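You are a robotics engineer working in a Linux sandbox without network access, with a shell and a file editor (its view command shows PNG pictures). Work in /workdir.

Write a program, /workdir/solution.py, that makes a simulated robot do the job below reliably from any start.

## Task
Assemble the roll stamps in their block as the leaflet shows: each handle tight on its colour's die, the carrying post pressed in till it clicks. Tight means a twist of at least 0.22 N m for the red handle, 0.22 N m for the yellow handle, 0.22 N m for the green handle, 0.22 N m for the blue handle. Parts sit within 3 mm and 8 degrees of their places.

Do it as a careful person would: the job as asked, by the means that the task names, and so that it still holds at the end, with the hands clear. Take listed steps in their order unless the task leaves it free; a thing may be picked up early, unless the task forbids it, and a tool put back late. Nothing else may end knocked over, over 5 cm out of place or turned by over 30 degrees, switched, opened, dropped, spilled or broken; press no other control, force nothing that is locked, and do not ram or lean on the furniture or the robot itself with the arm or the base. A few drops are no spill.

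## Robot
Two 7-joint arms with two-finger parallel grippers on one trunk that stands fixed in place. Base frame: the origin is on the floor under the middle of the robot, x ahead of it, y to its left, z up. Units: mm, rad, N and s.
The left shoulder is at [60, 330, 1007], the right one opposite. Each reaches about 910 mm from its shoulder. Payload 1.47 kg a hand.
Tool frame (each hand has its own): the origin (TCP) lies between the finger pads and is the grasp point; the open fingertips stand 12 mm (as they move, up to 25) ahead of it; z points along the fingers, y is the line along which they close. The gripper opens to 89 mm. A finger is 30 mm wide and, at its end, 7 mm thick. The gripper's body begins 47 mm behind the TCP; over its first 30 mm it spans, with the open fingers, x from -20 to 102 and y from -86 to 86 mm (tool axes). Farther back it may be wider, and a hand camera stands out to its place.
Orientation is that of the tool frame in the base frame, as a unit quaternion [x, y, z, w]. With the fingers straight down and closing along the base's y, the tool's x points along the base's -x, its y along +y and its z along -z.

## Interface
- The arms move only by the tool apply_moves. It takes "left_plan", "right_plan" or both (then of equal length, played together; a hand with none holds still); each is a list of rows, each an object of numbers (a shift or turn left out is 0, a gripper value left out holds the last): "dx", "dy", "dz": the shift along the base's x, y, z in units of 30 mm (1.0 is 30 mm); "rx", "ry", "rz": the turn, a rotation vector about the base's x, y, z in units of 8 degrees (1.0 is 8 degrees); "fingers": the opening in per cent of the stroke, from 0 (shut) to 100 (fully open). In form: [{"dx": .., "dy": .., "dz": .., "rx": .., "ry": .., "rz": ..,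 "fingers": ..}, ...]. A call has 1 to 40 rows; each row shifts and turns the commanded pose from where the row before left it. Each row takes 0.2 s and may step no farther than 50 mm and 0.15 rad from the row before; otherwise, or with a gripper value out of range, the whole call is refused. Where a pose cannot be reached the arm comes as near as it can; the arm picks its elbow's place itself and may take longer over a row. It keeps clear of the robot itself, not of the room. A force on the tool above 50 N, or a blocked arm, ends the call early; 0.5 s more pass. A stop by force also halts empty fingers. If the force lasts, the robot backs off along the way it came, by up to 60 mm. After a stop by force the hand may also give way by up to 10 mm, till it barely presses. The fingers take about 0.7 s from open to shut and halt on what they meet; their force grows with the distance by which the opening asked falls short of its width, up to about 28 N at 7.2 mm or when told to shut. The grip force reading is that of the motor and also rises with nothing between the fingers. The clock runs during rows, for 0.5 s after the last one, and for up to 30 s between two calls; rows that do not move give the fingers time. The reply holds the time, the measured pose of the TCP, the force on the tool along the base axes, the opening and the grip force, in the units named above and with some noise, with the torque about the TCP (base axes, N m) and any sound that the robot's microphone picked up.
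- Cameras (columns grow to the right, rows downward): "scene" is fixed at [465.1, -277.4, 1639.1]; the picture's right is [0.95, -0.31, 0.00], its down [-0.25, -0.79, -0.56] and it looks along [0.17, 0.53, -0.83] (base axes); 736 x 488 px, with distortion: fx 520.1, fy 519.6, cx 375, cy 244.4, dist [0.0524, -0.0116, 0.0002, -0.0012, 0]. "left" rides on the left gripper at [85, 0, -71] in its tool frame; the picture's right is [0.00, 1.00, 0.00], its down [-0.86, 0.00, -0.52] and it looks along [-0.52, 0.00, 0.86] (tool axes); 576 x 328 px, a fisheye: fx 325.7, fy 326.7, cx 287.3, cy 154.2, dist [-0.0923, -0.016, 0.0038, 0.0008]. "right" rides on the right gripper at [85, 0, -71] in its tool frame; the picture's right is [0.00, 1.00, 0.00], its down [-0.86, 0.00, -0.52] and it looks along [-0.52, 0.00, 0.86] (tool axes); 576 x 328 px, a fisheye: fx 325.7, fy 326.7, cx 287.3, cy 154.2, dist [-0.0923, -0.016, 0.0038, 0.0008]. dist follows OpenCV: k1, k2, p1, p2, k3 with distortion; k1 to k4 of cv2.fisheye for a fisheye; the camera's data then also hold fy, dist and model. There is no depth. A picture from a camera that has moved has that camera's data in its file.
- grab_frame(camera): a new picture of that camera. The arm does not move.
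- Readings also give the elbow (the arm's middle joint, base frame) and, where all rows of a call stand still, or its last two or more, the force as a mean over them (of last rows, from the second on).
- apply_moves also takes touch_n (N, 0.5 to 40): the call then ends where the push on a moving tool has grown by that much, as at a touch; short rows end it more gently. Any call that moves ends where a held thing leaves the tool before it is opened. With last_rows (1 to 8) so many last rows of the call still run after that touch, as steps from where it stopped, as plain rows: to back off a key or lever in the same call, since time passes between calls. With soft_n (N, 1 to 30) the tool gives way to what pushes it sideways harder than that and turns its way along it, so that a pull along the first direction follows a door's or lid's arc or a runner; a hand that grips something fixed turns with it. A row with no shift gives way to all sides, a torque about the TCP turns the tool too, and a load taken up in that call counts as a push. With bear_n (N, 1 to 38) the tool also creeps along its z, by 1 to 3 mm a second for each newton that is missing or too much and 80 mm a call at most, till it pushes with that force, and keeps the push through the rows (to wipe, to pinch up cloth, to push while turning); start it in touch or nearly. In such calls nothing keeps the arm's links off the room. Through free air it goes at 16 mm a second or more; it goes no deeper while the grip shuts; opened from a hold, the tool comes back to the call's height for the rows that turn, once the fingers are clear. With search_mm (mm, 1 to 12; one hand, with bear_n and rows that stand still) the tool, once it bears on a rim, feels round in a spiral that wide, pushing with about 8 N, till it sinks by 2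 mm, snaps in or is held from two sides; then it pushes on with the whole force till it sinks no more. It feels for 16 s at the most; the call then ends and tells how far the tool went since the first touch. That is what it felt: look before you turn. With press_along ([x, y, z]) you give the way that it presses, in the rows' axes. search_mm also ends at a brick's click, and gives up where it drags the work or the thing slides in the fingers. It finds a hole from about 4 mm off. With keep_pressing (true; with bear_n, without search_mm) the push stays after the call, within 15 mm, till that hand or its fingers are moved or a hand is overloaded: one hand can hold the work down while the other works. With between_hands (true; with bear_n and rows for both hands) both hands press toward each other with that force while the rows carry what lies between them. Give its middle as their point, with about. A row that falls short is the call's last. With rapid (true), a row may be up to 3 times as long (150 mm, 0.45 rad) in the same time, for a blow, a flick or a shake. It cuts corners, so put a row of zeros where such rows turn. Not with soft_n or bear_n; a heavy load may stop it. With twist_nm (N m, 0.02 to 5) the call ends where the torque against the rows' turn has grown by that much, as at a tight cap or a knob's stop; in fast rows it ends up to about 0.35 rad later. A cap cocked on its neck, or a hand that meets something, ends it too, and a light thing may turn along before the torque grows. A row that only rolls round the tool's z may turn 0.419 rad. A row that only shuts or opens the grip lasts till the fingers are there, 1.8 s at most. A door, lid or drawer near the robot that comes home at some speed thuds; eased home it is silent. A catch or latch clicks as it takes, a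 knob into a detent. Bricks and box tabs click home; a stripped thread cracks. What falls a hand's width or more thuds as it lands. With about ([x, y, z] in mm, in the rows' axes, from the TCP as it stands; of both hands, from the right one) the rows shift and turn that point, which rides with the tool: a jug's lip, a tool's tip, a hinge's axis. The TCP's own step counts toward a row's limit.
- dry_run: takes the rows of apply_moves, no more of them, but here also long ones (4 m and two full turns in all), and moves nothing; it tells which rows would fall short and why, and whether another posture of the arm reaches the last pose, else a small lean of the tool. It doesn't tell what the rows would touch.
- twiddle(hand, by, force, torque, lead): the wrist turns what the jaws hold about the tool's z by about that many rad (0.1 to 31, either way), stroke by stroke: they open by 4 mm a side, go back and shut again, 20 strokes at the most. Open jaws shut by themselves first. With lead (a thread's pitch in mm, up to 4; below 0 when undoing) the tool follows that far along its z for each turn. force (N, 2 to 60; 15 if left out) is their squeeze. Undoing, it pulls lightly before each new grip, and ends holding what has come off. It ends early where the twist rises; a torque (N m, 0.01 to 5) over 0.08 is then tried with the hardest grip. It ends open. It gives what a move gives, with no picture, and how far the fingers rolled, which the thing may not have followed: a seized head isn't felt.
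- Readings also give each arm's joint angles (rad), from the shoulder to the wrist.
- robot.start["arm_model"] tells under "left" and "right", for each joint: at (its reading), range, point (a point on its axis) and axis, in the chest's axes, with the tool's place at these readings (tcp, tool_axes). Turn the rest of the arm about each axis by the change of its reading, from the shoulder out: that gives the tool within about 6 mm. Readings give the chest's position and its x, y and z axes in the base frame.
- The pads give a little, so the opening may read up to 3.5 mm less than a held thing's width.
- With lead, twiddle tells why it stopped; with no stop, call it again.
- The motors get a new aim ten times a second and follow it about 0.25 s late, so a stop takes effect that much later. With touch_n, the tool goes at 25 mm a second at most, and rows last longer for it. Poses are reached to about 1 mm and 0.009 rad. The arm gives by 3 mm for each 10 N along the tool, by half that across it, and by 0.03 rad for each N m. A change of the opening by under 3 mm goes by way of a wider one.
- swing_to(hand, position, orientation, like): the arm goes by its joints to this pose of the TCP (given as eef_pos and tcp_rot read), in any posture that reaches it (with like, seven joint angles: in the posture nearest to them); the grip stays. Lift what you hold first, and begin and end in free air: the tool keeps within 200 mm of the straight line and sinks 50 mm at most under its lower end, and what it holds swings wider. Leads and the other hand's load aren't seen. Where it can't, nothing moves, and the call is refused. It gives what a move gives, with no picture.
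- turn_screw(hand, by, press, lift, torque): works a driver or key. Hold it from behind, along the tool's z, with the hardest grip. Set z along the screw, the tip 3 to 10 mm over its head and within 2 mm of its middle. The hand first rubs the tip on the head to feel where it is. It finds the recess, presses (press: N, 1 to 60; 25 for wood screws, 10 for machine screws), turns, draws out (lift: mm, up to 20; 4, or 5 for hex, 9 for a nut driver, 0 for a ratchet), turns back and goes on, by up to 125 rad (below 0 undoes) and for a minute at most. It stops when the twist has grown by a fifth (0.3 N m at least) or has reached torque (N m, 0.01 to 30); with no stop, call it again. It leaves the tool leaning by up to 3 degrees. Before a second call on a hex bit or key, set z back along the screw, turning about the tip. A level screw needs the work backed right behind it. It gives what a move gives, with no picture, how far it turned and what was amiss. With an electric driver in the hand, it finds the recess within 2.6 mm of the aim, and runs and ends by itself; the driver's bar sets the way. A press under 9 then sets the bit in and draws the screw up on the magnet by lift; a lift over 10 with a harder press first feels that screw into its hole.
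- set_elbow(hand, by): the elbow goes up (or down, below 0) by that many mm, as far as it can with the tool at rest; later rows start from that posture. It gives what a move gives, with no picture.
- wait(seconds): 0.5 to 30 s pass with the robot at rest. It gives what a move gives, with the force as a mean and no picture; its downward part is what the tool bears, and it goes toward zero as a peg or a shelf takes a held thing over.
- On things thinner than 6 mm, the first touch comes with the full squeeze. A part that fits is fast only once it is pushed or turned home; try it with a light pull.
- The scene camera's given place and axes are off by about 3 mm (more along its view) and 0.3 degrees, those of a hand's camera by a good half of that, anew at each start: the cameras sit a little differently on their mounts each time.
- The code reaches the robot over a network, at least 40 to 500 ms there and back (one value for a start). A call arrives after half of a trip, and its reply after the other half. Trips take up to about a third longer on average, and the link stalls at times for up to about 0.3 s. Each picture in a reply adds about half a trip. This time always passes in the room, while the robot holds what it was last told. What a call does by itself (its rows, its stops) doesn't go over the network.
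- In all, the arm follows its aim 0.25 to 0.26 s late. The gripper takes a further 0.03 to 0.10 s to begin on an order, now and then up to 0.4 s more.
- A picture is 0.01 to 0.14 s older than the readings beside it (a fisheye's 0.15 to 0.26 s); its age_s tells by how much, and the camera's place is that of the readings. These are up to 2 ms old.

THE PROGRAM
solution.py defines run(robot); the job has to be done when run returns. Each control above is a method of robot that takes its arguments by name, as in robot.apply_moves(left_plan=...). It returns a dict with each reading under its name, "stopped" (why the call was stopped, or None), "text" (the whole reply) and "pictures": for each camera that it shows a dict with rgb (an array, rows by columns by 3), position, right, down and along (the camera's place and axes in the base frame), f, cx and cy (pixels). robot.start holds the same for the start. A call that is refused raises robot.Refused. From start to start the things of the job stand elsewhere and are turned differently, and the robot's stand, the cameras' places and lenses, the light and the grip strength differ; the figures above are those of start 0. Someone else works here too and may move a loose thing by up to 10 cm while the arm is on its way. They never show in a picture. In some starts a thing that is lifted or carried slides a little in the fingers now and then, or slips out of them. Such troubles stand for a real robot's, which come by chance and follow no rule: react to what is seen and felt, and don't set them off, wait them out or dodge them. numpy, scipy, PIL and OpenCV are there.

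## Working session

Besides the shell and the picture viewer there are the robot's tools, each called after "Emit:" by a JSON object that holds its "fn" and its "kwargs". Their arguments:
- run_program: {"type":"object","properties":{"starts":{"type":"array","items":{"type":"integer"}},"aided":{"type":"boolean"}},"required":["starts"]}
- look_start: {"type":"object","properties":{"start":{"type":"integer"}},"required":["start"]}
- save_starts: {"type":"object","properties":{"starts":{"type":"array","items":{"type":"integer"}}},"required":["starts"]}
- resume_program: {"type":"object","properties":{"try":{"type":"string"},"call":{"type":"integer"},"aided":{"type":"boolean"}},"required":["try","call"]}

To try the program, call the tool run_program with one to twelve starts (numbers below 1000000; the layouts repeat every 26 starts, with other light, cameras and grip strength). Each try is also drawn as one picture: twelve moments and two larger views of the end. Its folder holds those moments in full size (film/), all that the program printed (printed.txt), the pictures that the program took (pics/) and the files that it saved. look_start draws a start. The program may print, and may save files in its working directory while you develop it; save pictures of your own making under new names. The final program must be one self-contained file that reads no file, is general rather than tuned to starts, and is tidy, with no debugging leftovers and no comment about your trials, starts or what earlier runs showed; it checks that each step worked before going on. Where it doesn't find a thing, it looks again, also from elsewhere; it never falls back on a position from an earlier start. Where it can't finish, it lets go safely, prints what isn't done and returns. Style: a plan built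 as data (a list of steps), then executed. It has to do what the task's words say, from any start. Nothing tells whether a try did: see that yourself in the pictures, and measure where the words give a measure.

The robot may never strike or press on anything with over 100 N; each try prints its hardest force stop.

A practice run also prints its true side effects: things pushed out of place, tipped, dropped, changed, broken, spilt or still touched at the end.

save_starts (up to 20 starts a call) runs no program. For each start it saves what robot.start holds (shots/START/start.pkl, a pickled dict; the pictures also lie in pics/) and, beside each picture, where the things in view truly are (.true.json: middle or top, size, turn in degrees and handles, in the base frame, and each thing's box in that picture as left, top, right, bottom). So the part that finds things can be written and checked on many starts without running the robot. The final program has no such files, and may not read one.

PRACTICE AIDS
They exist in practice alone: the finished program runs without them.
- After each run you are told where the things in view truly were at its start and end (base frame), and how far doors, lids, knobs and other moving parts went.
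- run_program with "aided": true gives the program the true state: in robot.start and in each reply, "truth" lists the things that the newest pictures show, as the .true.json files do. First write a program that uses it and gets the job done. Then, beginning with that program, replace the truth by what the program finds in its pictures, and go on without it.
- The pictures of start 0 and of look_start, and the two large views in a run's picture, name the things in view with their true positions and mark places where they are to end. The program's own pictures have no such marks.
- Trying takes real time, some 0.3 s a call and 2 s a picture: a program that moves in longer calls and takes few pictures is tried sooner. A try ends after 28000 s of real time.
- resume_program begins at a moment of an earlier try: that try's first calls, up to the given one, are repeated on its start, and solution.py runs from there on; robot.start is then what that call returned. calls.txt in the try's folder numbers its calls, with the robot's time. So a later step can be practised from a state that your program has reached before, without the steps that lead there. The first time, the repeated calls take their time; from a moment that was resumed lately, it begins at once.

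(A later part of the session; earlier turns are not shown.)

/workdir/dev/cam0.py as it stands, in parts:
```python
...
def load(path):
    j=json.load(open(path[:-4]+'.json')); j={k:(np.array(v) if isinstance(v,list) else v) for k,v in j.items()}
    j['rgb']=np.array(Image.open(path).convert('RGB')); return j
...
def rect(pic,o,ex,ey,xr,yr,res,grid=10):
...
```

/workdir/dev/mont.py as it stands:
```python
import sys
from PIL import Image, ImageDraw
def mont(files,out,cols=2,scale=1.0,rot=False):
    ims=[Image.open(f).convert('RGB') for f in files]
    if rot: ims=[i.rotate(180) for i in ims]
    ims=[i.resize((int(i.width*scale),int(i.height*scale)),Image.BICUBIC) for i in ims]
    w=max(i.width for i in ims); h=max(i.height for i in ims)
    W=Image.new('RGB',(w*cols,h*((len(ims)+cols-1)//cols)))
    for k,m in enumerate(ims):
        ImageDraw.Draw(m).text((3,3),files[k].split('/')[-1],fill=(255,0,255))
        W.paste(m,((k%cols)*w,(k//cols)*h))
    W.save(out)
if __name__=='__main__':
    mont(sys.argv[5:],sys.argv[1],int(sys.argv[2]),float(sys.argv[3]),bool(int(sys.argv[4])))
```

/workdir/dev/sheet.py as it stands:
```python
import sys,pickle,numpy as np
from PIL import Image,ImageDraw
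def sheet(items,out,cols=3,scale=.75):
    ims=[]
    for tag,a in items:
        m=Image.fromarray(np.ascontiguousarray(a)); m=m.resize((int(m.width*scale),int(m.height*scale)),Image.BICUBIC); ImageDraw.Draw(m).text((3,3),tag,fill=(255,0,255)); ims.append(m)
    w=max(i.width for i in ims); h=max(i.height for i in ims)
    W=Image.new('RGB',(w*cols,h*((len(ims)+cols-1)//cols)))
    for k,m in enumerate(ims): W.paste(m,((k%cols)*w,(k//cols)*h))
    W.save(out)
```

Emit:
{"fn": "resume_program", "kwargs": {"try": "011_start1", "call": 41, "aided": true}}

```text
start 1: the program ran to its end; ended at 83 s after 12 calls; force stops 0; side effects: none; picture: runs/012_start1/film.png
truly, at the start (base frame, mm): marble stamp block middle [723.0, 163.0, 756.0], turned -88.0 degrees; red kaiser die middle [718.0, 396.0, 761.0], turned -78.0 degrees; ferrule middle [547.0, 177.0, 745.0], turned -15.0 degrees; yellow cross die middle [633.0, 528.0, 761.0], turned -79.0 degrees; ferrule middle [634.0, 205.0, 745.0], turned -16.0 degrees; green star die middle [727.0, 517.0, 761.0], turned -36.0 degrees; ferrule middle [644.0, 130.0, 745.0], turned 11.0 degrees; blue flower die middle [569.0, 395.0, 761.0], turned -35.0 degrees; ferrule middle [574.0, 98.0, 745.0], turned 32.0 degrees; red handle middle [724.0, -149.0, 770.0], turned 23.0 degrees; yellow handle middle [550.0, -3.0, 770.0], turned -29.0 degrees; green handle middle [633.0, -14.0, 770.0], turned -23.0 degrees; blue handle middle [539.0, -120.0, 770.0], turned -5.0 degrees; carrying post middle [820.0, -129.0, 808.0], turned -70.0 degrees; starter tin middle [629.0, -300.0, 749.0], turned -84.0 degrees; sea salt box middle [729.0, -300.0, 749.0], turned -94.0 degrees
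truly, at the end (base frame, mm): marble stamp block middle [723.0, 163.0, 756.0], turned -88.0 degrees; red kaiser die middle [718.0, 396.0, 761.0], turned -78.0 degrees; ferrule middle [547.0, 177.0, 745.0], turned -15.0 degrees; yellow cross die middle [633.0, 528.0, 761.0], turned -79.0 degrees; ferrule middle [634.0, 205.0, 745.0], turned -16.0 degrees; green star die middle [727.0, 517.0, 761.0], turned -36.0 degrees; ferrule middle [644.0, 130.0, 745.0], turned 11.0 degrees; blue flower die middle [569.0, 395.0, 761.0], turned -35.0 degrees; ferrule middle [574.0, 98.0, 745.0], turned 32.0 degrees; red handle middle [724.0, -149.0, 770.0], turned 23.0 degrees; yellow handle middle [550.0, -3.0, 770.0], turned -29.0 degrees; green handle middle [633.0, -14.0, 770.0], turned -23.0 degrees; blue handle middle [539.0, -120.0, 770.0], turned -5.0 degrees; carrying post middle [723.0, 163.0, 822.0], turned -88.0 degrees; leaflet middle [955.0, 189.0, 873.0], turned -72.0 degrees; starter tin middle [629.0, -300.0, 749.0], turned -84.0 degrees
truly, parts that move: green mailer left inner wall turns from 90 (shut) to 0 (open) degrees: 0 at the start, 0 to 0 on the way, 0 at the end
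61.0 [724.1, 162.9, 888.7] F [-0.1, -0.9, 0.3] w 53.9
     | left joints allow a turn about the tool's z of: [3.491, -2.967]
     | the left tool went since the first touch: [0.3, -0.3, -0.9]
     | heard: snap
     | stopped in row 5 (left hand): it sank and bears again, or is held from two sides; the commanded pose is now the measured one
['stopped', 'text', 'clock', 'the left tool went since the first touch', 'chest position', 'chest axes', 'heard', 'stopped in row 5 (left hand)', 'truth', 'pictures']
     T carrying post [723.0, 163.0, 822.0] -88.0 0
62.9 [724.1, 162.9, 888.7] F [0.3, 0.2, -0.6] w 71.4
64.1 [722.6, 162.7, 931.4] F [0.2, 0.0, 0.0] w 71.4
65.7 [722.7, 162.6, 931.5] F [0.8, 0.8, -0.6] w 0.2
66.8 [723.7, 163.5, 913.0] F [-0.1, -0.2, -0.3] w 0.2
70.5 [724.1, 163.6, 908.6] F [-6.3, 1.4, 20.9] w 0.2
     | left joints allow a turn about the tool's z of: [3.491, -2.967]
74.2 [724.1, 163.5, 908.6] F [-9.1, 3.6, 27.3] w 0.2
     | left joints allow a turn about the tool's z of: [3.491, -2.967]
78.0 [724.2, 163.5, 908.6] F [-12.6, 3.6, 33.1] w 0.2
     | left joints allow a turn about the tool's z of: [3.491, -2.967]
81.7 [724.4, 163.4, 908.6] F [-14.8, 3.8, 38.3] w 0.2
     | left joints allow a turn about the tool's z of: [3.665, -2.967]
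83.0 [722.4, 164.3, 928.1] F [-0.2, 0.1, -0.7] w 0.2
     T carrying post [723.0, 163.0, 822.0] -88.0 0
```

```bash
cd /workdir; grep -h "heard" runs/*/printed.txt | sort | uniq -c
python3 dev/mont.py /tmp/a.png 3 0.8 0 $(ls runs/011_start1/pics/*_right.png | sed -n '2,6p') $(ls runs/011_start1/pics/*_left.png | sed -n '2,4p') $(ls runs/005_start0/pics/*_left.png | tail -n +2 | head -10)
```

```text
      1      | heard: snap
      1 ['stopped', 'text', 'clock', 'the left tool went since the first touch', 'chest position', 'chest axes', 'heard', 'stopped in row 5 (left hand)', 'truth', 'pictures']
```

View /tmp/a.png

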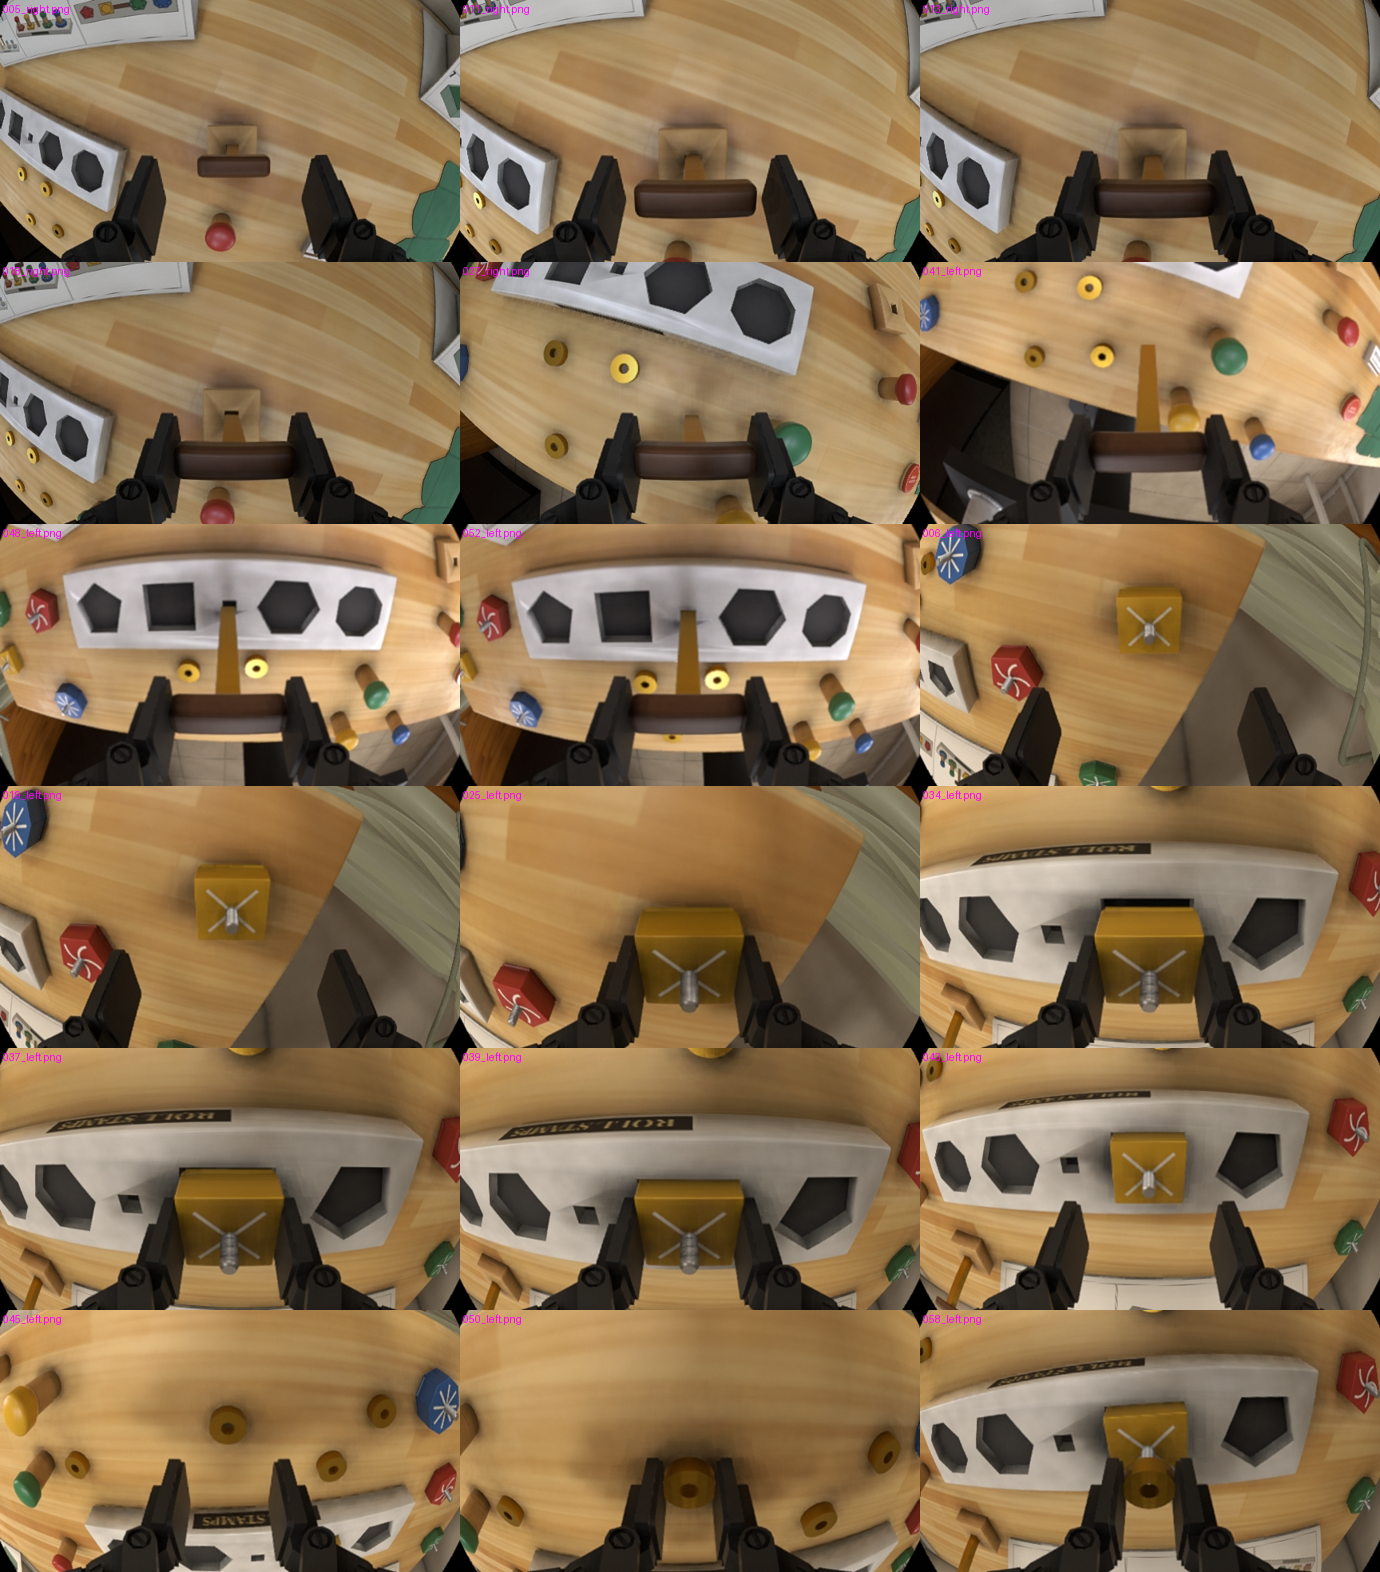

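```bash
cd /workdir; mkdir -p src; cat > src/a_shapes.py <<'E'
"""Assembles the roll stamps: dies into the block, ferrules, handles, then the carrying post.

Lengths are in mm and angles in degrees. A pose is a 4 x 4 matrix. A part's frame has its
origin in the middle of its foot and z along its axis.
"""
from dataclasses import dataclass, field
from itertools import combinations, product

import cv2
import numpy as np
from scipy.sparse.csgraph import dijkstra
from scipy.spatial import ConvexHull
from scipy.spatial.transform import Rotation

TABLE = 740.0
X, Y, Z = np.eye(3)


# ---------------------------------------------------------------- poses

def shift(x=0.0, y=0.0, z=0.0):
    pose = np.eye(4)
    pose[:3, 3] = x, y, z
    return pose


def turn(axis, degrees):
    pose = np.eye(4)
    pose[:3, :3] = cv2.Rodrigues(np.radians(degrees) * np.asarray(axis, float))[0]
    return pose


def raised(pose, height):
    return shift(z=height) @ pose


def twisted(pose, twist, centre):
    """The pose after a shift twist[:3] and a turn twist[3:] about the point centre."""
    return shift(*(centre + twist[:3])) @ turn(twist[3:], 1) @ shift(*-centre) @ pose


def carried(pose, points):
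    return points @ pose[:3, :3].T + pose[:3, 3]


def inverse(pose):
    return np.linalg.inv(pose)


def unit(vectors):
    return vectors / (np.linalg.norm(vectors, axis=-1, keepdims=True) + 1e-12)


def angle(a, b):
    return np.degrees(np.arccos(np.clip(unit(a) @ unit(b), -1, 1)))


def heading(vector):
    return np.degrees(np.arctan2(vector[..., 1], vector[..., 0]))


def wrapped(degrees):
    return (degrees + 180) % 360 - 180


def apart(a, b):
    return np.linalg.norm(a[:3, 3] - b[:3, 3])


def span(reach, step):
    """Values from -reach to reach, about step apart, with 0 among them."""
    count = int(np.ceil(reach / step))
    return np.linspace(-reach, reach, 2 * count + 1)


# ---------------------------------------------------------------- shapes

def rings(sides, profile, x=0.0):
    """Corners of regular polygons at each (radius, height), with one side facing -y."""
    a = np.radians(-90 + (np.arange(sides) + 0.5) * 360 / sides)
    return np.array([(x + r * c, r * s, z) for r, z in profile for c, s in zip(np.cos(a), np.sin(a))])


def box(xs, ys, zs):
    return np.array(list(product(xs, ys, zs)), float)


class Solid:
    """A convex body, with points along its edges and on its faces."""

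    def __init__(self, corners, colour=None, spacing=2.5):
        hull = ConvexHull(corners)
        self.corners, self.colour = corners[hull.vertices], colour
        self.planes = np.unique(hull.equations.round(5), axis=0)
        normals, edges, skin = hull.equations[:, :3], [], []
        for i, triangle in enumerate(hull.simplices):
            for k, j in enumerate(hull.neighbors[i]):
                if i < j and normals[i] @ normals[j] < 0.9999:
                    a, b = corners[np.delete(triangle, k)]
                    count = max(1, round(np.linalg.norm(b - a) / spacing))
                    edges += [(a + (b - a) * (m + 0.5) / count, (b - a) / count, normals[i], normals[j])
                              for m in range(count)]
            count = int(np.ceil(np.ptp(corners[triangle], axis=0).max() / spacing))
            skin += [np.array([u, v, count - u - v]) @ corners[triangle] / count
                     for u in range(count + 1) for v in range(count + 1 - u)]
        self.edges = np.array(edges)
        skin = np.vstack([self.corners, skin])
        self.skin = skin[np.unique(np.round(skin / (2 * spacing)), axis=0, return_index=True)[1]]

    def hides(self, points, eye):
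        room = -(points @ self.planes[:, :3].T + self.planes[:, 3]) - 0.15
        rate = (eye - points) @ self.planes[:, :3].T + 1e-9
        enter = np.where(rate < 0, room / rate, 0).max(axis=1)
        leave = np.where(rate > 0, room / rate, 1).min(axis=1)
        return enter < leave


@dataclass(eq=False)
class Shape:
    solids: list
    symmetry: int = 1           # how many turns about z look alike; 0 for a round part
    marks: list = ()            # flat features on the solids: holes and pockets

    def __post_init__(self):
        self.edges = np.vstack([solid.edges for solid in [*self.solids, *self.marks]])
        self.corners = np.vstack([solid.corners for solid in self.solids])
        self.skin = np.vstack([solid.skin for solid in self.solids])
        self.colour = self.solids[0].colour
        self.middle = np.array([0, 0, self.solids[0].corners[:, 2].mean()])

    def unhidden(self, points, eye):
        return ~np.any([solid.hides(points, eye) for solid in self.solids], axis=0)

    def outline(self, eye):
        """Points on the edges that show from eye, and the piece of edge that each stands for."""
        points, pieces, left, right = self.edges.transpose(1, 0, 2)
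        sight = unit(eye - points)
        left_faces, right_faces = (left * sight).sum(1), (right * sight).sum(1)
        sharp = (left * right).sum(1) < 0.6
        shows = (left_faces * right_faces < 0) | (sharp & (np.minimum(left_faces, right_faces) > 0.15))
        points, pieces = points[shows], pieces[shows]
        free = self.unhidden(points, eye)
        return points[free], pieces[free]


def mark(sides, radius, height, x=0.0, spacing=2.5):
    return Solid(rings(sides, [(radius, height - 0.02), (radius, height + 0.02)], x), spacing=spacing)


COLOURS = ('red', 'yellow', 'green', 'blue')
POCKETS = {'red': (-128, 5, 29.0), 'yellow': (-54, 4, 31.8),      # place along the block,
           'green': (54, 6, 29.0), 'blue': (128, 8, 28.1)}        # sides and radius of the die
BLOCK_TOP, POCKET_FLOOR, DIE_TOP, STUD_TOP, FERRULE_TOP = 32.0, 20.0, 24.0, 43.0, 10.0

BLOCK = Shape([Solid(box((-168, 168), (-43, 43), (0, BLOCK_TOP)), 'white', 4)],
              marks=[mark(sides, radius + 0.8, BLOCK_TOP, x) for x, sides, radius in POCKETS.values()]
              + [mark(4, 8.9, BLOCK_TOP)])
DIES = {colour: Shape([Solid(rings(sides, [(radius, 0), (radius, DIE_TOP)]), colour),
                       Solid(rings(12, [(3.5, DIE_TOP), (3.5, STUD_TOP)]))], sides)
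        for colour, (_, sides, radius) in POCKETS.items()}
FERRULE = Shape([Solid(rings(32, [(12.5, 0), (12.5, FERRULE_TOP)]), 'yellow')], 0,
                [mark(16, 4.5, 0), mark(16, 4.5, FERRULE_TOP)])
CAP = [(14.5, 42), (16.5, 45), (17, 48.5), (16.3, 52), (14, 55.5), (10, 58.3), (4, 60)]
HANDLES = {colour: Shape([Solid(rings(24, CAP), colour), Solid(rings(24, [(13, 0), (13, 42)]))], 0)
           for colour in COLOURS}
BAR = np.vstack([box((-x, x), (-y, y), (117 - z, 117 + z))
                 for x, y, z in [(8, 24, 4), (5, 27, 4), (5, 24, 7), (7, 26, 6)]])
POST = Shape([Solid(BAR, 'brown'), Solid(box((-6, 6), (-6, 6), (0, 110)), 'yellow')], 2)
STAND = Shape([Solid(box((-28, 28), (-28, 28), (0, 26)))], 4)
STAND_FLOOR = 6.0
LEAFLET = Shape([Solid(np.array([(x + dx, y, z) for x, z in [(0, 1), (135, 265)]
                                 for y in (-210, 210) for dx in (0, 1)], float), 'white', 7)])


E
cat > src/b_vision.py <<'E'
# ---------------------------------------------------------------- vision

UPRIGHT_MOVES = np.eye(6)[[0, 1, 5]]    # what is free for a thing that rests on a level surface


class View:
    """A picture with its camera, its colours and its edges."""

    def __init__(self, picture, mount=np.eye(4), blinds=()):
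        """mount corrects the camera's pose; blinds are (solid, pose) that stand in the way."""
        self.camera = np.eye(4)
        self.camera[:3] = np.transpose([picture[key] for key in ('right', 'down', 'along', 'position')])
        self.camera = self.camera @ mount
        self.fisheye = picture['model'] == 'fisheye'
        self.lens = np.array([[picture['f'], 0, picture['cx']], [0, picture['fy'], picture['cy']], [0, 0, 1]])
        self.dist = np.array(picture['dist'], float)
        self.blinds = [(solid, inverse(pose)) for solid, pose in blinds]
        self.rgb = cv2.GaussianBlur(np.asarray(picture['rgb'], np.float32), (0, 0), 0.7)
        self.size = np.array(self.rgb.shape[1::-1])
        red, green, blue = np.log(self.rgb + 4).transpose(2, 0, 1)
        self.colours = self.classify((red + green + blue) / 3, red - green, green - blue)
        self.support = self.edge_support(np.dstack([np.log(self.rgb.mean(2) + 15), 2 * (red - green), green - blue]))

    @property
    def eye(self):
        return self.camera[:3, 3]

    def classify(self, light, redness, yellowness):
        """Masks of the parts' colours, judged against the wood of the table."""
        spots = self.project(box(np.arange(520, 1000, 8), np.arange(-300, 600, 8), [TABLE]))
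        u, v = spots[self.framed(spots)].astype(int).T
        wood = (yellowness[v, u] > 0.25) & (redness[v, u] > 0.05)
        light_0, redness_0, yellowness_0 = (np.median(channel[v, u][wood]) if wood.any() else np.median(channel)
                                            for channel in (light, redness, yellowness))
        light, a, b = light - light_0, redness - redness_0, yellowness - yellowness_0
        lit = light > -2.0
        return {'red': lit & (a > 0.36) & (b < -0.1),
                'yellow': lit & (b > 0.25) & (a < 0.3) & (a > -0.3),
                'green': lit & (a < -0.5) & (b > -0.6),
                'blue': lit & (a < -0.4) & (b < -0.75),
                'brown': lit & (light < -0.35) & (a > -0.03) & (a < 0.45) & (b < -0.12),
                'white': (light > -0.35) & (abs(a + 0.2) < 0.15) & (b < -0.27),
                'dark': light < -0.65}

    @staticmethod
    def edge_support(tones):
        """For eight directions, how surely each pixel lies on an edge across that direction."""
        gu, gv = (cv2.Sobel(tones, cv2.CV_32F, *order, scale=1 / 8) for order in ((1, 0), (0, 1)))
        uu, uv, vv = (cv2.GaussianBlur((p * q).sum(2), (0, 0), 0.6) for p, q in ((gu, gu), (gu, gv), (gv, gv)))
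        energy = uu + vv
        energy = energy + 0.02 ** 2 + 0.25 * cv2.dilate(energy, np.ones((5, 5)))
        return np.array([1.25 * np.maximum(0, (uu - vv) * np.cos(a) + 2 * uv * np.sin(a)) / energy
                         for a in np.arange(8, dtype=np.float32) * np.float32(np.pi / 4)])

    def project(self, points):
        x, y, z = np.moveaxis((points - self.eye) @ self.camera[:3, :3], -1, 0)
        k = self.dist
        if self.fisheye:
            r = np.hypot(x, y) + 1e-9
            t = np.arctan2(r, z).clip(0, 1.3)
            scale = t * np.polyval([k[3], k[2], k[1], k[0], 1], t * t) / r
            u, v = x * scale, y * scale
        else:
            x, y = (x / np.maximum(z, 1)).clip(-1.5, 1.5), (y / np.maximum(z, 1)).clip(-1.5, 1.5)
            r2 = x * x + y * y
            scale = np.polyval([k[4], k[1], k[0], 1], r2)
            u = x * scale + 2 * k[2] * x * y + k[3] * (r2 + 2 * x * x)
            v = y * scale + 2 * k[3] * x * y + k[2] * (r2 + 2 * y * y)
        return np.stack([u, v], -1) * self.lens.diagonal()[:2] + self.lens[:2, 2]

    def ground(self, pixel, height):
        """The point at this height that the pixel shows."""
        undistort = cv2.fisheye.undistortPoints if self.fisheye else cv2.undistortPoints
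        ray = self.camera[:3, :3] @ np.append(undistort(np.array([[pixel]], float), self.lens, self.dist), 1)
        return self.eye + ray * (height - self.eye[2]) / min(ray[2], -1e-3)

    def framed(self, pixels):
        return np.all((pixels > 4) & (pixels < self.size - 5), axis=-1)

    def sees(self, points):
        seen = self.framed(self.project(points))
        for solid, into in self.blinds:
            seen &= ~solid.hides(carried(into, points), carried(into, self.eye))
        return seen

    def pixel_size(self, point):
        return np.linalg.norm(point - self.eye) / self.lens[0, 0]

    def blobs(self, colour):
        """The middle (pixel) and area of each patch of a colour."""
        mask = cv2.morphologyEx(self.colours[colour].astype(np.uint8), cv2.MORPH_CLOSE, np.ones((3, 3)))
        found = []
        for contour in cv2.findContours(mask, cv2.RETR_LIST, cv2.CHAIN_APPROX_SIMPLE)[0]:
            moments = cv2.moments(cv2.convexHull(contour))
            if moments['m00'] > 12 and cv2.contourArea(contour, True) < 0:
                found.append((np.array([moments['m10'], moments['m01']]) / moments['m00'], moments['m00']))
        return found

    def outline(self, shape, pose):
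        """The shape's edges in view: points, their normals and lengths in pixels, share in view."""
        points, pieces = shape.outline(carried(inverse(pose), self.eye))
        points, pieces = carried(pose, points), pieces @ pose[:3, :3].T
        seen = self.sees(points)
        points, pieces = points[seen], pieces[seen]
        along = self.project(points + pieces / 2) - self.project(points - pieces / 2)
        return points, unit(along[:, ::-1] * [1, -1]), np.linalg.norm(along, axis=1), seen.mean()

    def edge_scores(self, shape, pose, offsets):
        """For each shift of the pose, the share of the shape's edges that the picture shows."""
        points, normals, lengths, _ = self.outline(shape, pose)
        every = 1 + len(points) // 150
        points, normals, lengths = points[::every], normals[::every], lengths[::every]
        u, v = np.moveaxis(np.rint(self.project(points + offsets[:, None])).clip(0, self.size - 1).astype(int), -1, 0)
        return self.support[np.rint(heading(normals) / 22.5).astype(int) % 8, v, u] @ lengths / (lengths.sum() + 5)

    def colour_share(self, shape, pose):
        """The share of the shape's coloured faces that has the right colour in the picture."""
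        right, eye = [], carried(inverse(pose), self.eye)
        for solid in shape.solids:
            if solid.colour:
                skin, centre = solid.skin[shape.unhidden(solid.skin, eye)], solid.corners.mean(0)
                points = carried(pose, centre + 0.8 * (skin - centre))
                u, v = np.rint(self.project(points[self.sees(points)])).astype(int).T
                right += list(self.colours[solid.colour][v, u])
        return np.mean(right) if right else 0.0

    def score(self, shape, pose):
        """How well the picture bears out this pose, from 0 to 1."""
        edges = self.edge_scores(shape, pose, np.zeros((1, 3)))[0]
        return edges * min(1, self.colour_share(shape, pose) / 0.4) * min(1, self.outline(shape, pose)[3] / 0.45)

    def edge_misses(self, shape, pose, blur):
        """For points on the shape's edges: the way to the picture's nearest edge (pixels), the
        weight of that finding, and how the edge moves in the picture for a shift of the point."""
        points, normals, lengths, _ = self.outline(shape, pose)
        if not len(points):
            return points, lengths, lengths, points
        pixels, steps = self.project(points), np.arange(-6, 6.1, 0.5)
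        line = (pixels[:, None] + normals[:, None] * steps[:, None]).astype(np.float32)
        profile = cv2.remap(self.rgb, line, None, cv2.INTER_CUBIC, borderMode=cv2.BORDER_REPLICATE)
        slope = np.linalg.norm(profile[:, 2:] - profile[:, :-2], axis=2)
        before, peak, after = slope[:, :-2], slope[:, 1:-1], slope[:, 2:]
        misses = steps[2:-2] + 0.25 * (after - before) / np.maximum(2 * peak - before - after, 1e-6)
        weights = (peak >= np.maximum(before, after)) * peak ** 2 / (peak ** 2 + 8 ** 2) / (1 + (misses / blur) ** 2) ** 2
        best = np.arange(len(points)), weights.argmax(1)
        rates = np.stack([((self.project(points + 0.1 * axis) - pixels) * normals).sum(1) / 0.1 for axis in (X, Y, Z)], 1)
        return points, misses[best].clip(-6, 6), weights[best] * np.minimum(lengths, 6) / 6, rates


def twist_rates(points, rates, centre):
    return np.hstack([rates, np.cross(points - centre, rates) * np.pi / 180])


def weighted_solution(rates, misses, weights, damping):
    return np.linalg.solve((rates.T * weights) @ rates + np.diag(damping), (rates.T * weights) @ misses)


def refine(views, shape, pose, moves):
    """Pulls the shape's edges onto the pictures' edges, by the twists in moves only."""
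    for blur in (3, 2, 1.5, 1, 1, 0.7):
        points, misses, weights, rates = map(np.concatenate, zip(*[view.edge_misses(shape, pose, blur) for view in views]))
        centre = carried(pose, shape.middle)
        step = weighted_solution(twist_rates(points, rates, centre) @ moves.T, misses, weights, [0.05] * len(moves))
        pose = twisted(pose, step @ moves, centre)
    return pose


def match(view, shape, poses, reach, moves=UPRIGHT_MOVES, step=2.0):
    """The best pose near any of poses, shifted by up to reach along the first two moves."""
    steps = span(reach, step * view.pixel_size(poses[0][:3, 3]))
    offsets = np.array(list(product(steps, steps))) @ moves[:2, :3]
    scores = np.array([view.edge_scores(shape, pose, offsets) for pose in poses])
    results = []
    for index in np.argsort(-scores.max(1))[:2]:
        pose = refine([view], shape, shift(*offsets[scores[index].argmax()]) @ poses[index], moves)
        results.append((view.score(shape, pose), pose))
    return max(results, key=lambda result: result[0])


def calibrate(views, block):
    """Fits the block's pose and the camera's seat on the hand to views from several sides."""
    given, seat = [view.camera for view in views], np.zeros(6)
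    stiffness = np.array([0, 0, 0, 0.3, 0.3, 0.3, 30, 30, 30])
    for blur in (3, 3, 2, 2, 1.5, 1, 1, 0.7, 0.7):
        rows = []
        for view in views:
            points, misses, weights, rates = view.edge_misses(BLOCK, block, blur)
            of_camera = -twist_rates(points, rates, view.eye) @ np.kron(np.eye(2), view.camera[:3, :3])
            rows.append((np.hstack([twist_rates(points, rates, block[:3, 3]) @ UPRIGHT_MOVES.T, of_camera]), misses, weights))
        rows.append((np.eye(9), np.r_[0, 0, 0, -seat], stiffness))
        step = weighted_solution(*map(np.concatenate, zip(*rows)), [0.05] * 9)
        block, seat = twisted(block, step[:3] @ UPRIGHT_MOVES, block[:3, 3]), seat + step[3:]
        mount = twisted(np.eye(4), seat, np.zeros(3))
        for view, camera in zip(views, given):
            view.camera = camera @ mount
    return block, mount


E
cat > dev/vis.py <<'E'
import sys,pickle,time,json,glob; sys.path.insert(0,'/workdir/dev')
from sheet import sheet
from cam0 import load
for _f in sorted(glob.glob('/workdir/src/*.py')): exec(compile(open(_f).read(),_f,'exec'))
def shape_of(n):
    c=n.split()[0]
    return BLOCK if 'block' in n else DIES[c] if n.endswith('die') else HANDLES[c] if n.endswith('handle') else FERRULE if n=='ferrule' else POST if 'post' in n else None
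def draw(view,items,zoom=1,col=(255,0,255),img=None):
    im=cv2.resize((view.rgb if img is None else img).clip(0,255).astype(np.uint8),None,fx=zoom,fy=zoom,interpolation=cv2.INTER_CUBIC)
    for sh,pose in items:
        for u,v in view.project(view.outline(sh,pose)[0]): cv2.circle(im,(int(round((u+.5)*zoom-.5)),int(round((v+.5)*zoom-.5))),1 if zoom>2 else 0,col,-1)
    return im
def crop(view,sh,pose,zoom=4,r=None,size=300):
    c=view.project(carried(pose,sh.corners)); m=(c.min(0)+c.max(0))/2; r=r or np.ptp(c,axis=0).max()*.65; zoom=max(1,int(round(size/2/r)))
    im=draw(view,[(sh,pose)],zoom); a=cv2.getRectSubPix(im,(int(2*r*zoom),)*2,tuple(float(x) for x in np.round(m*zoom))); return cv2.resize(a,(size,size),interpolation=cv2.INTER_AREA)
def masks(view):
    im=np.zeros(view.rgb.shape,np.uint8)+90
    for k,c in dict(dark=(0,0,0),white=(255,255,255),brown=(140,70,30),red=(255,0,0),yellow=(255,230,0),green=(0,200,0),blue=(0,60,255)).items(): im[view.colours[k]]=c
    return im
def tool_of(rd,h):
    T=shift(*rd[h+'_eef_pos']); T[:3,:3]=Rotation.from_quat(rd[h+'_tcp_rot']).as_matrix(); return T
E
cat > /tmp/a.py <<'E'
exec(open('dev/vis.py').read())
out=[]
for s,i in ((1,3),(3,4),(4,5),(5,0),(6,7),(7,4)):
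    t,tr,p,rd=pickle.load(open(f'runs/008_start{s}/log.pkl','rb'))[i]
    t0=time.time(); v=View(list(p.values())[0]); print(time.time()-t0)
    out+=[(t,v.rgb.astype(np.uint8)[:328,:576]),('',masks(v)[:328,:576]),('',np.repeat((v.support.max(0)*255).clip(0,255).astype(np.uint8)[:328,:576,None],3,2))]
sheet(out,'/tmp/a.png',3,.8)
E
time python3 /tmp/a.py
```

```text
0.0772707462310791
0.15172886848449707
0.04986405372619629
0.09955525398254395
0.09789156913757324
0.04961681365966797
real	0m4.305s
user	0m3.185s
sys	0m0.585s
```

View /tmp/a.png

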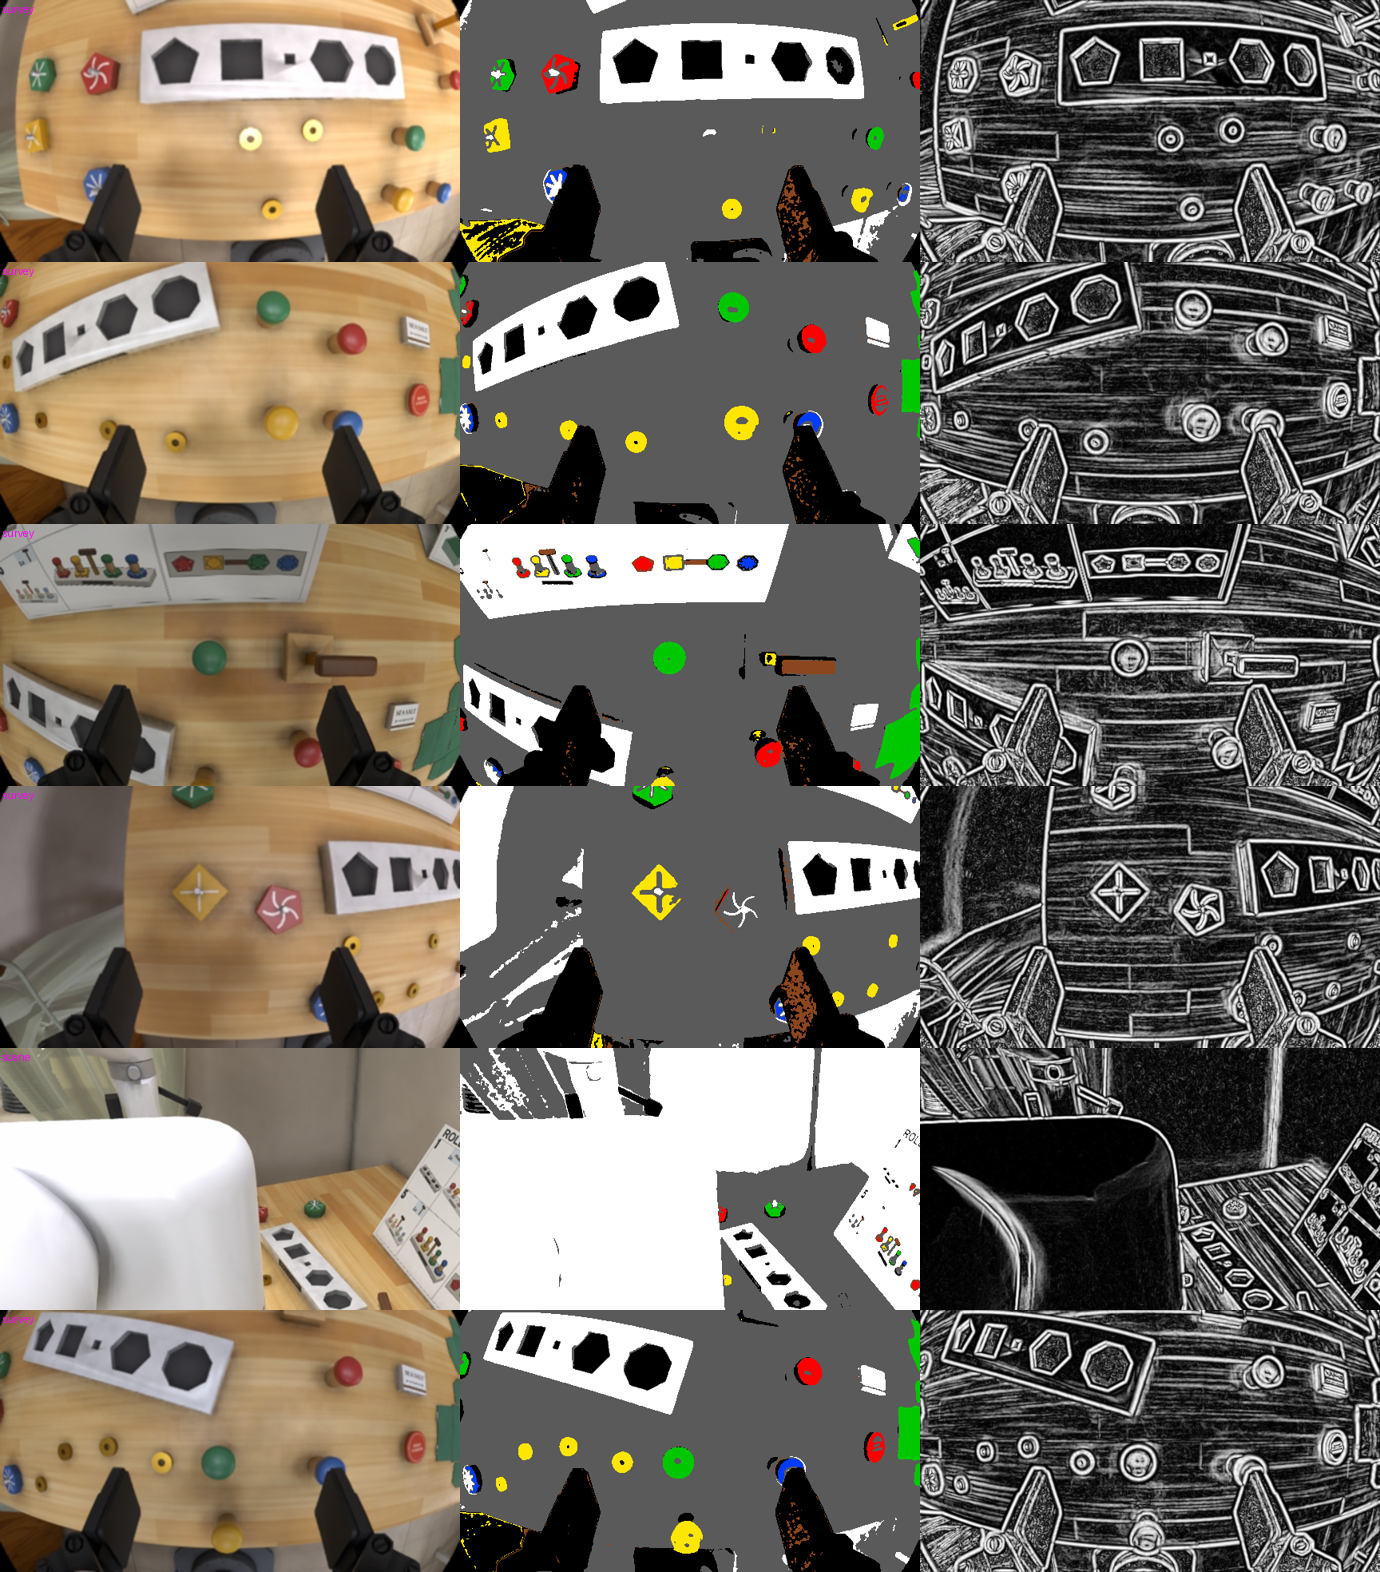

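```bash
cd /workdir; cat > src/c_hand.py <<'E'
# ---------------------------------------------------------------- the hand

STROKE = 89.0
PAD_LENGTH, PAD_HALF_WIDTH = 34.0, 15.0
SHOULDERS = {'left': np.array([60, 330, 1007.0]), 'right': np.array([60, -330, 1007.0])}
ARM_LENGTH, WRIST_BEHIND, WRIST_ASIDE, WRIST_RADIUS = 648.9, 247.0, 76.0, 62.0
DOWN = np.diag([1.0, -1, -1, 1])    # fingers down, camera on the side of +x


def fingertip(opening):
    """How far the fingertips stand ahead of the TCP."""
    return np.sqrt(55 ** 2 - (35.47 - (STROKE - opening) / 2) ** 2) - 30.04


def gripper_boxes(*openings):
    """Low and high corners (tool frame) of boxes that hold the hand at all these openings."""
    inner, outer = min(openings) / 2, max(openings) / 2
    front, back = max(map(fingertip, openings)), min(map(fingertip, openings))
    boxes = [((-31, -53, -150), (31, 53, -47)), ((30, -15, -125), (110, 15, -62)),
             ((-56, -17, -130), (-30, 17, -72)), ((-40, -40, -230), (40, 40, -150))]
    for thickness, near, far in [(7.5, 0, 20), (17, 18, 50), (32, 49, 66), (48, 65, 100)]:
        for low, high in [(inner, outer + thickness), (-outer - thickness, -inner)]:
            boxes.append(((-PAD_HALF_WIDTH, low, back - far), (PAD_HALF_WIDTH, high, front - near)))
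    return np.array(boxes, float)


def finger_blinds(tool, opening):
    """What the fingers hide from the hand's own camera."""
    return [(Solid(box(*np.transpose([low - 1.2, high + 1.2])), spacing=100), tool)
            for low, high in gripper_boxes(opening)[4:10]]


E
cat > dev/fit0.py <<'E'
exec(open('dev/vis.py').read())
def truth_pose(q):
    sh=shape_of(q['name']); c=q['centre']
    if q.get('tilt',0)>5: return None
    z=TABLE+(6 if sh is POST else 0)
    if abs(c[2]-(z+sh.corners[:,2].max()/2))>1.5: return None
    return shift(c[0],c[1],z)@turn(Z,q['yaw']+(90 if sh is POST else 0))
def views(s):
    for t,tr,p,rd in pickle.load(open(f'runs/008_start{s}/log.pkl','rb')):
        h=list(p)[0]
        if h=='scene' or (s==2 and h=='left'): continue
        yield t,h,tr,p[h],rd
def mk(h,pic,rd,mount=np.eye(4)): return View(pic,mount,finger_blinds(tool_of(rd,h),rd[h+'_width']))
E
cat > /tmp/a.py <<'E'
exec(open('dev/fit0.py').read())
out=[]
for t,h,tr,pic,rd in views(3):
    v=None
    for q in tr:
        sh=shape_of(q['name'])
        if sh is None or truth_pose(q) is None: continue
        near=t.split(' ',1)[-1]==q['name'] and t.startswith(('low','grip')) and np.linalg.norm(np.array(q['centre'][:2])-rd[h+'_eef_pos'][:2])<30
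        if near and (sh.symmetry or len(out)<10 or 'red' in t or 'blue' in t) or (t=='survey' and sh in(POST,BLOCK) and h=='right' and len(out)<4):
            v=v or mk(h,pic,rd); P=truth_pose(q)
            if sh in DIES.values(): ps=[P@turn(Z,a) for a in np.arange(0,360/sh.symmetry,6)]
            else: ps=[P]
            t0=time.time(); sc,F=match(v,sh,ps,5)
            print(t,q['name'],round(sc,2),round(v.colour_share(sh,F),2),(F-P)[:2,3].round(1),round(wrapped(heading(F[:3,0])-heading(P[:3,0])),1),round(time.time()-t0,2))
            out.append((f'{sc:.2f}',crop(v,sh,F,size=340)))
sheet(out[:20],'/tmp/a.png',4,1)
E
time python3 /tmp/a.py
```

```text
survey marble stamp block 0.79 0.74 [ 1.4 -1.7] -0.7 0.04
survey carrying post 0.0 0.0 [-5. -5.] 0.0 0.02
survey marble stamp block 0.79 0.65 [ 0.6 -0.8] -0.5 0.05
survey carrying post 0.74 0.39 [ 0.7 -2.3] 0.1 0.03
low yellow cross die yellow cross die 0.77 0.53 [ 2.3 -1. ] 0.9 0.11
grip yellow cross die yellow cross die 0.72 0.38 [ 1.8 -0.5] 0.5 0.11
low blue flower die blue flower die 0.0 0.0 [ 2.1 -0.8] 0.0 0.08
grip blue flower die blue flower die 0.0 0.0 [ 1.1 -1.4] 0.2 0.09
low ferrule ferrule 0.85 0.85 [ 1.8 -0.7] -0.1 0.01
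grip ferrule ferrule 0.81 0.68 [ 1.1 -0.7] 0.0 0.02
low red handle red handle 0.59 0.84 [-1.4 -2.6] -3.9 0.03
grip red handle red handle 0.48 0.34 [ 3.5 -2.1] -2.1 0.03
low blue handle blue handle 0.5 0.32 [-1.2 -1.7] -0.3 0.03
grip blue handle blue handle 0.23 0.16 [ 3.9 -2.5] 1.3 0.03
real	0m4.470s
user	0m4.281s
sys	0m0.327s
```

View /tmp/a.png

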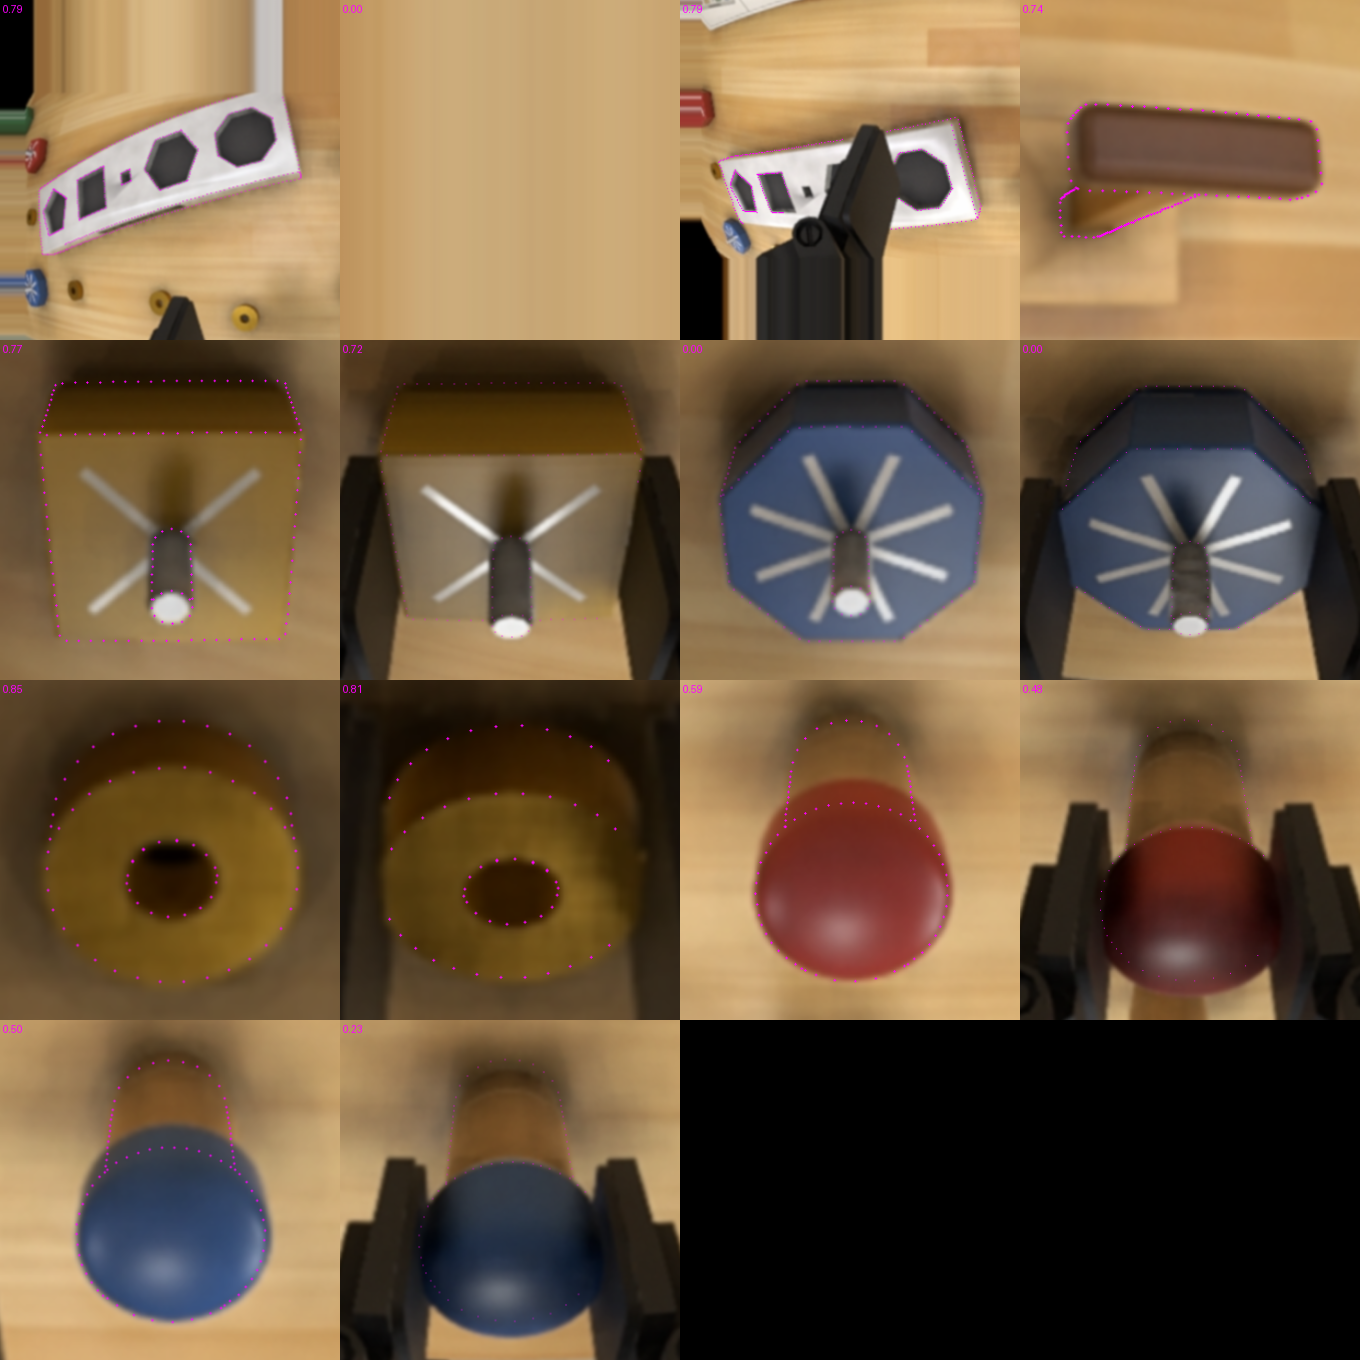

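```bash
cd /workdir; cat > /tmp/a.py <<'E'
exec(open('dev/fit0.py').read())
from cam0 import rect
out=[]
for t,h,tr,pic,rd in views(8):
    for q in tr:
        if 'handle' in q['name'] and q.get('tilt',0)>50:
            v=View(pic); c=np.array(q['centre']); uv=v.project(c); d=np.linalg.norm(c-v.eye)
            if 150<uv[0]<430 and 50<uv[1]<230 and d<230:
                print(t,q,round(d)); out.append((t,rect(pic,c,X,Y,(-45,45),(-45,45),.2,10)))
pic=load('runs/004_start0/pics/040_right.png'); out=out[:4]+[('004',cv2.resize(pic['rgb'][:,124:452],(450,450),interpolation=cv2.INTER_CUBIC))]
for s in (1,4,5,7):
  for t,h,tr,pic,rd in views(s):
    if t.startswith('grip') and 'ferrule' in t:
      for q in tr:
        if q['name'] in('green handle','blue handle') and q.get('tilt',0)<5:
            v=View(pic); c=np.array(q['centre']); uv=v.project(c); d=np.linalg.norm(c-v.eye)
            if 40<uv[0]<536 and 40<uv[1]<230 and d<190 and len(out)<9:
                r=unit(np.cross(c-v.eye,Z)); out.append((f'{s} el {90-angle(v.eye-c,Z):.0f}',rect(pic,c,r,Z,(-45,45),(-45,45),.2,10)))
sheet(out,'/tmp/a.png',3,1)
E
time python3 /tmp/a.py | cut -c1-200
```

```text
carry red handle {'name': 'red handle', 'centre': [671.0, -142.0, 756.0], 'size': [34.0, 34.0, 60.0], 'yaw': -9.0, 'tilt': 84, 'foot_top_z': [730.0, 781.0]} 209
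after {'name': 'red handle', 'centre': [671.0, -142.0, 756.0], 'size': [34.0, 34.0, 60.0], 'yaw': -9.0, 'tilt': 84, 'foot_top_z': [730.0, 781.0]} 218
carry yellow handle {'name': 'red handle', 'centre': [671.0, -142.0, 756.0], 'size': [34.0, 34.0, 60.0], 'yaw': -9.0, 'tilt': 84, 'foot_top_z': [730.0, 781.0]} 219
carry green handle {'name': 'red handle', 'centre': [671.0, -142.0, 756.0], 'size': [34.0, 34.0, 60.0], 'yaw': -9.0, 'tilt': 84, 'foot_top_z': [730.0, 781.0]} 221
carry green handle {'name': 'green handle', 'centre': [690.0, -12.0, 756.0], 'size': [34.0, 34.0, 60.0], 'yaw': -65.0, 'tilt': 84, 'foot_top_z': [730.0, 781.0]} 200
after {'name': 'red handle', 'centre': [671.0, -142.0, 756.0], 'size': [34.0, 34.0, 60.0], 'yaw': -9.0, 'tilt': 84, 'foot_top_z': [730.0, 781.0]} 224
after {'name': 'green handle', 'centre': [690.0, -12.0, 756.0], 'size': [34.0, 34.0, 60.0], 'yaw': -65.0, 'tilt': 84, 'foot_top_z': [730.0, 781.0]} 203
carry blue handle {'name': 'red handle', 'centre': [671.0, -142.0, 756.0], 'size': [34.0, 34.0, 60.0], 'yaw': -9.0, 'tilt': 84, 'foot_top_z': [730.0, 781.0]} 218
carry blue handle {'name': 'green handle', 'centre': [690.0, -12.0, 756.0], 'size': [34.0, 34.0, 60.0], 'yaw': -65.0, 'tilt': 84, 'foot_top_z': [730.0, 781.0]} 198
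real	0m5.852s
user	0m5.642s
sys	0m0.344s
```

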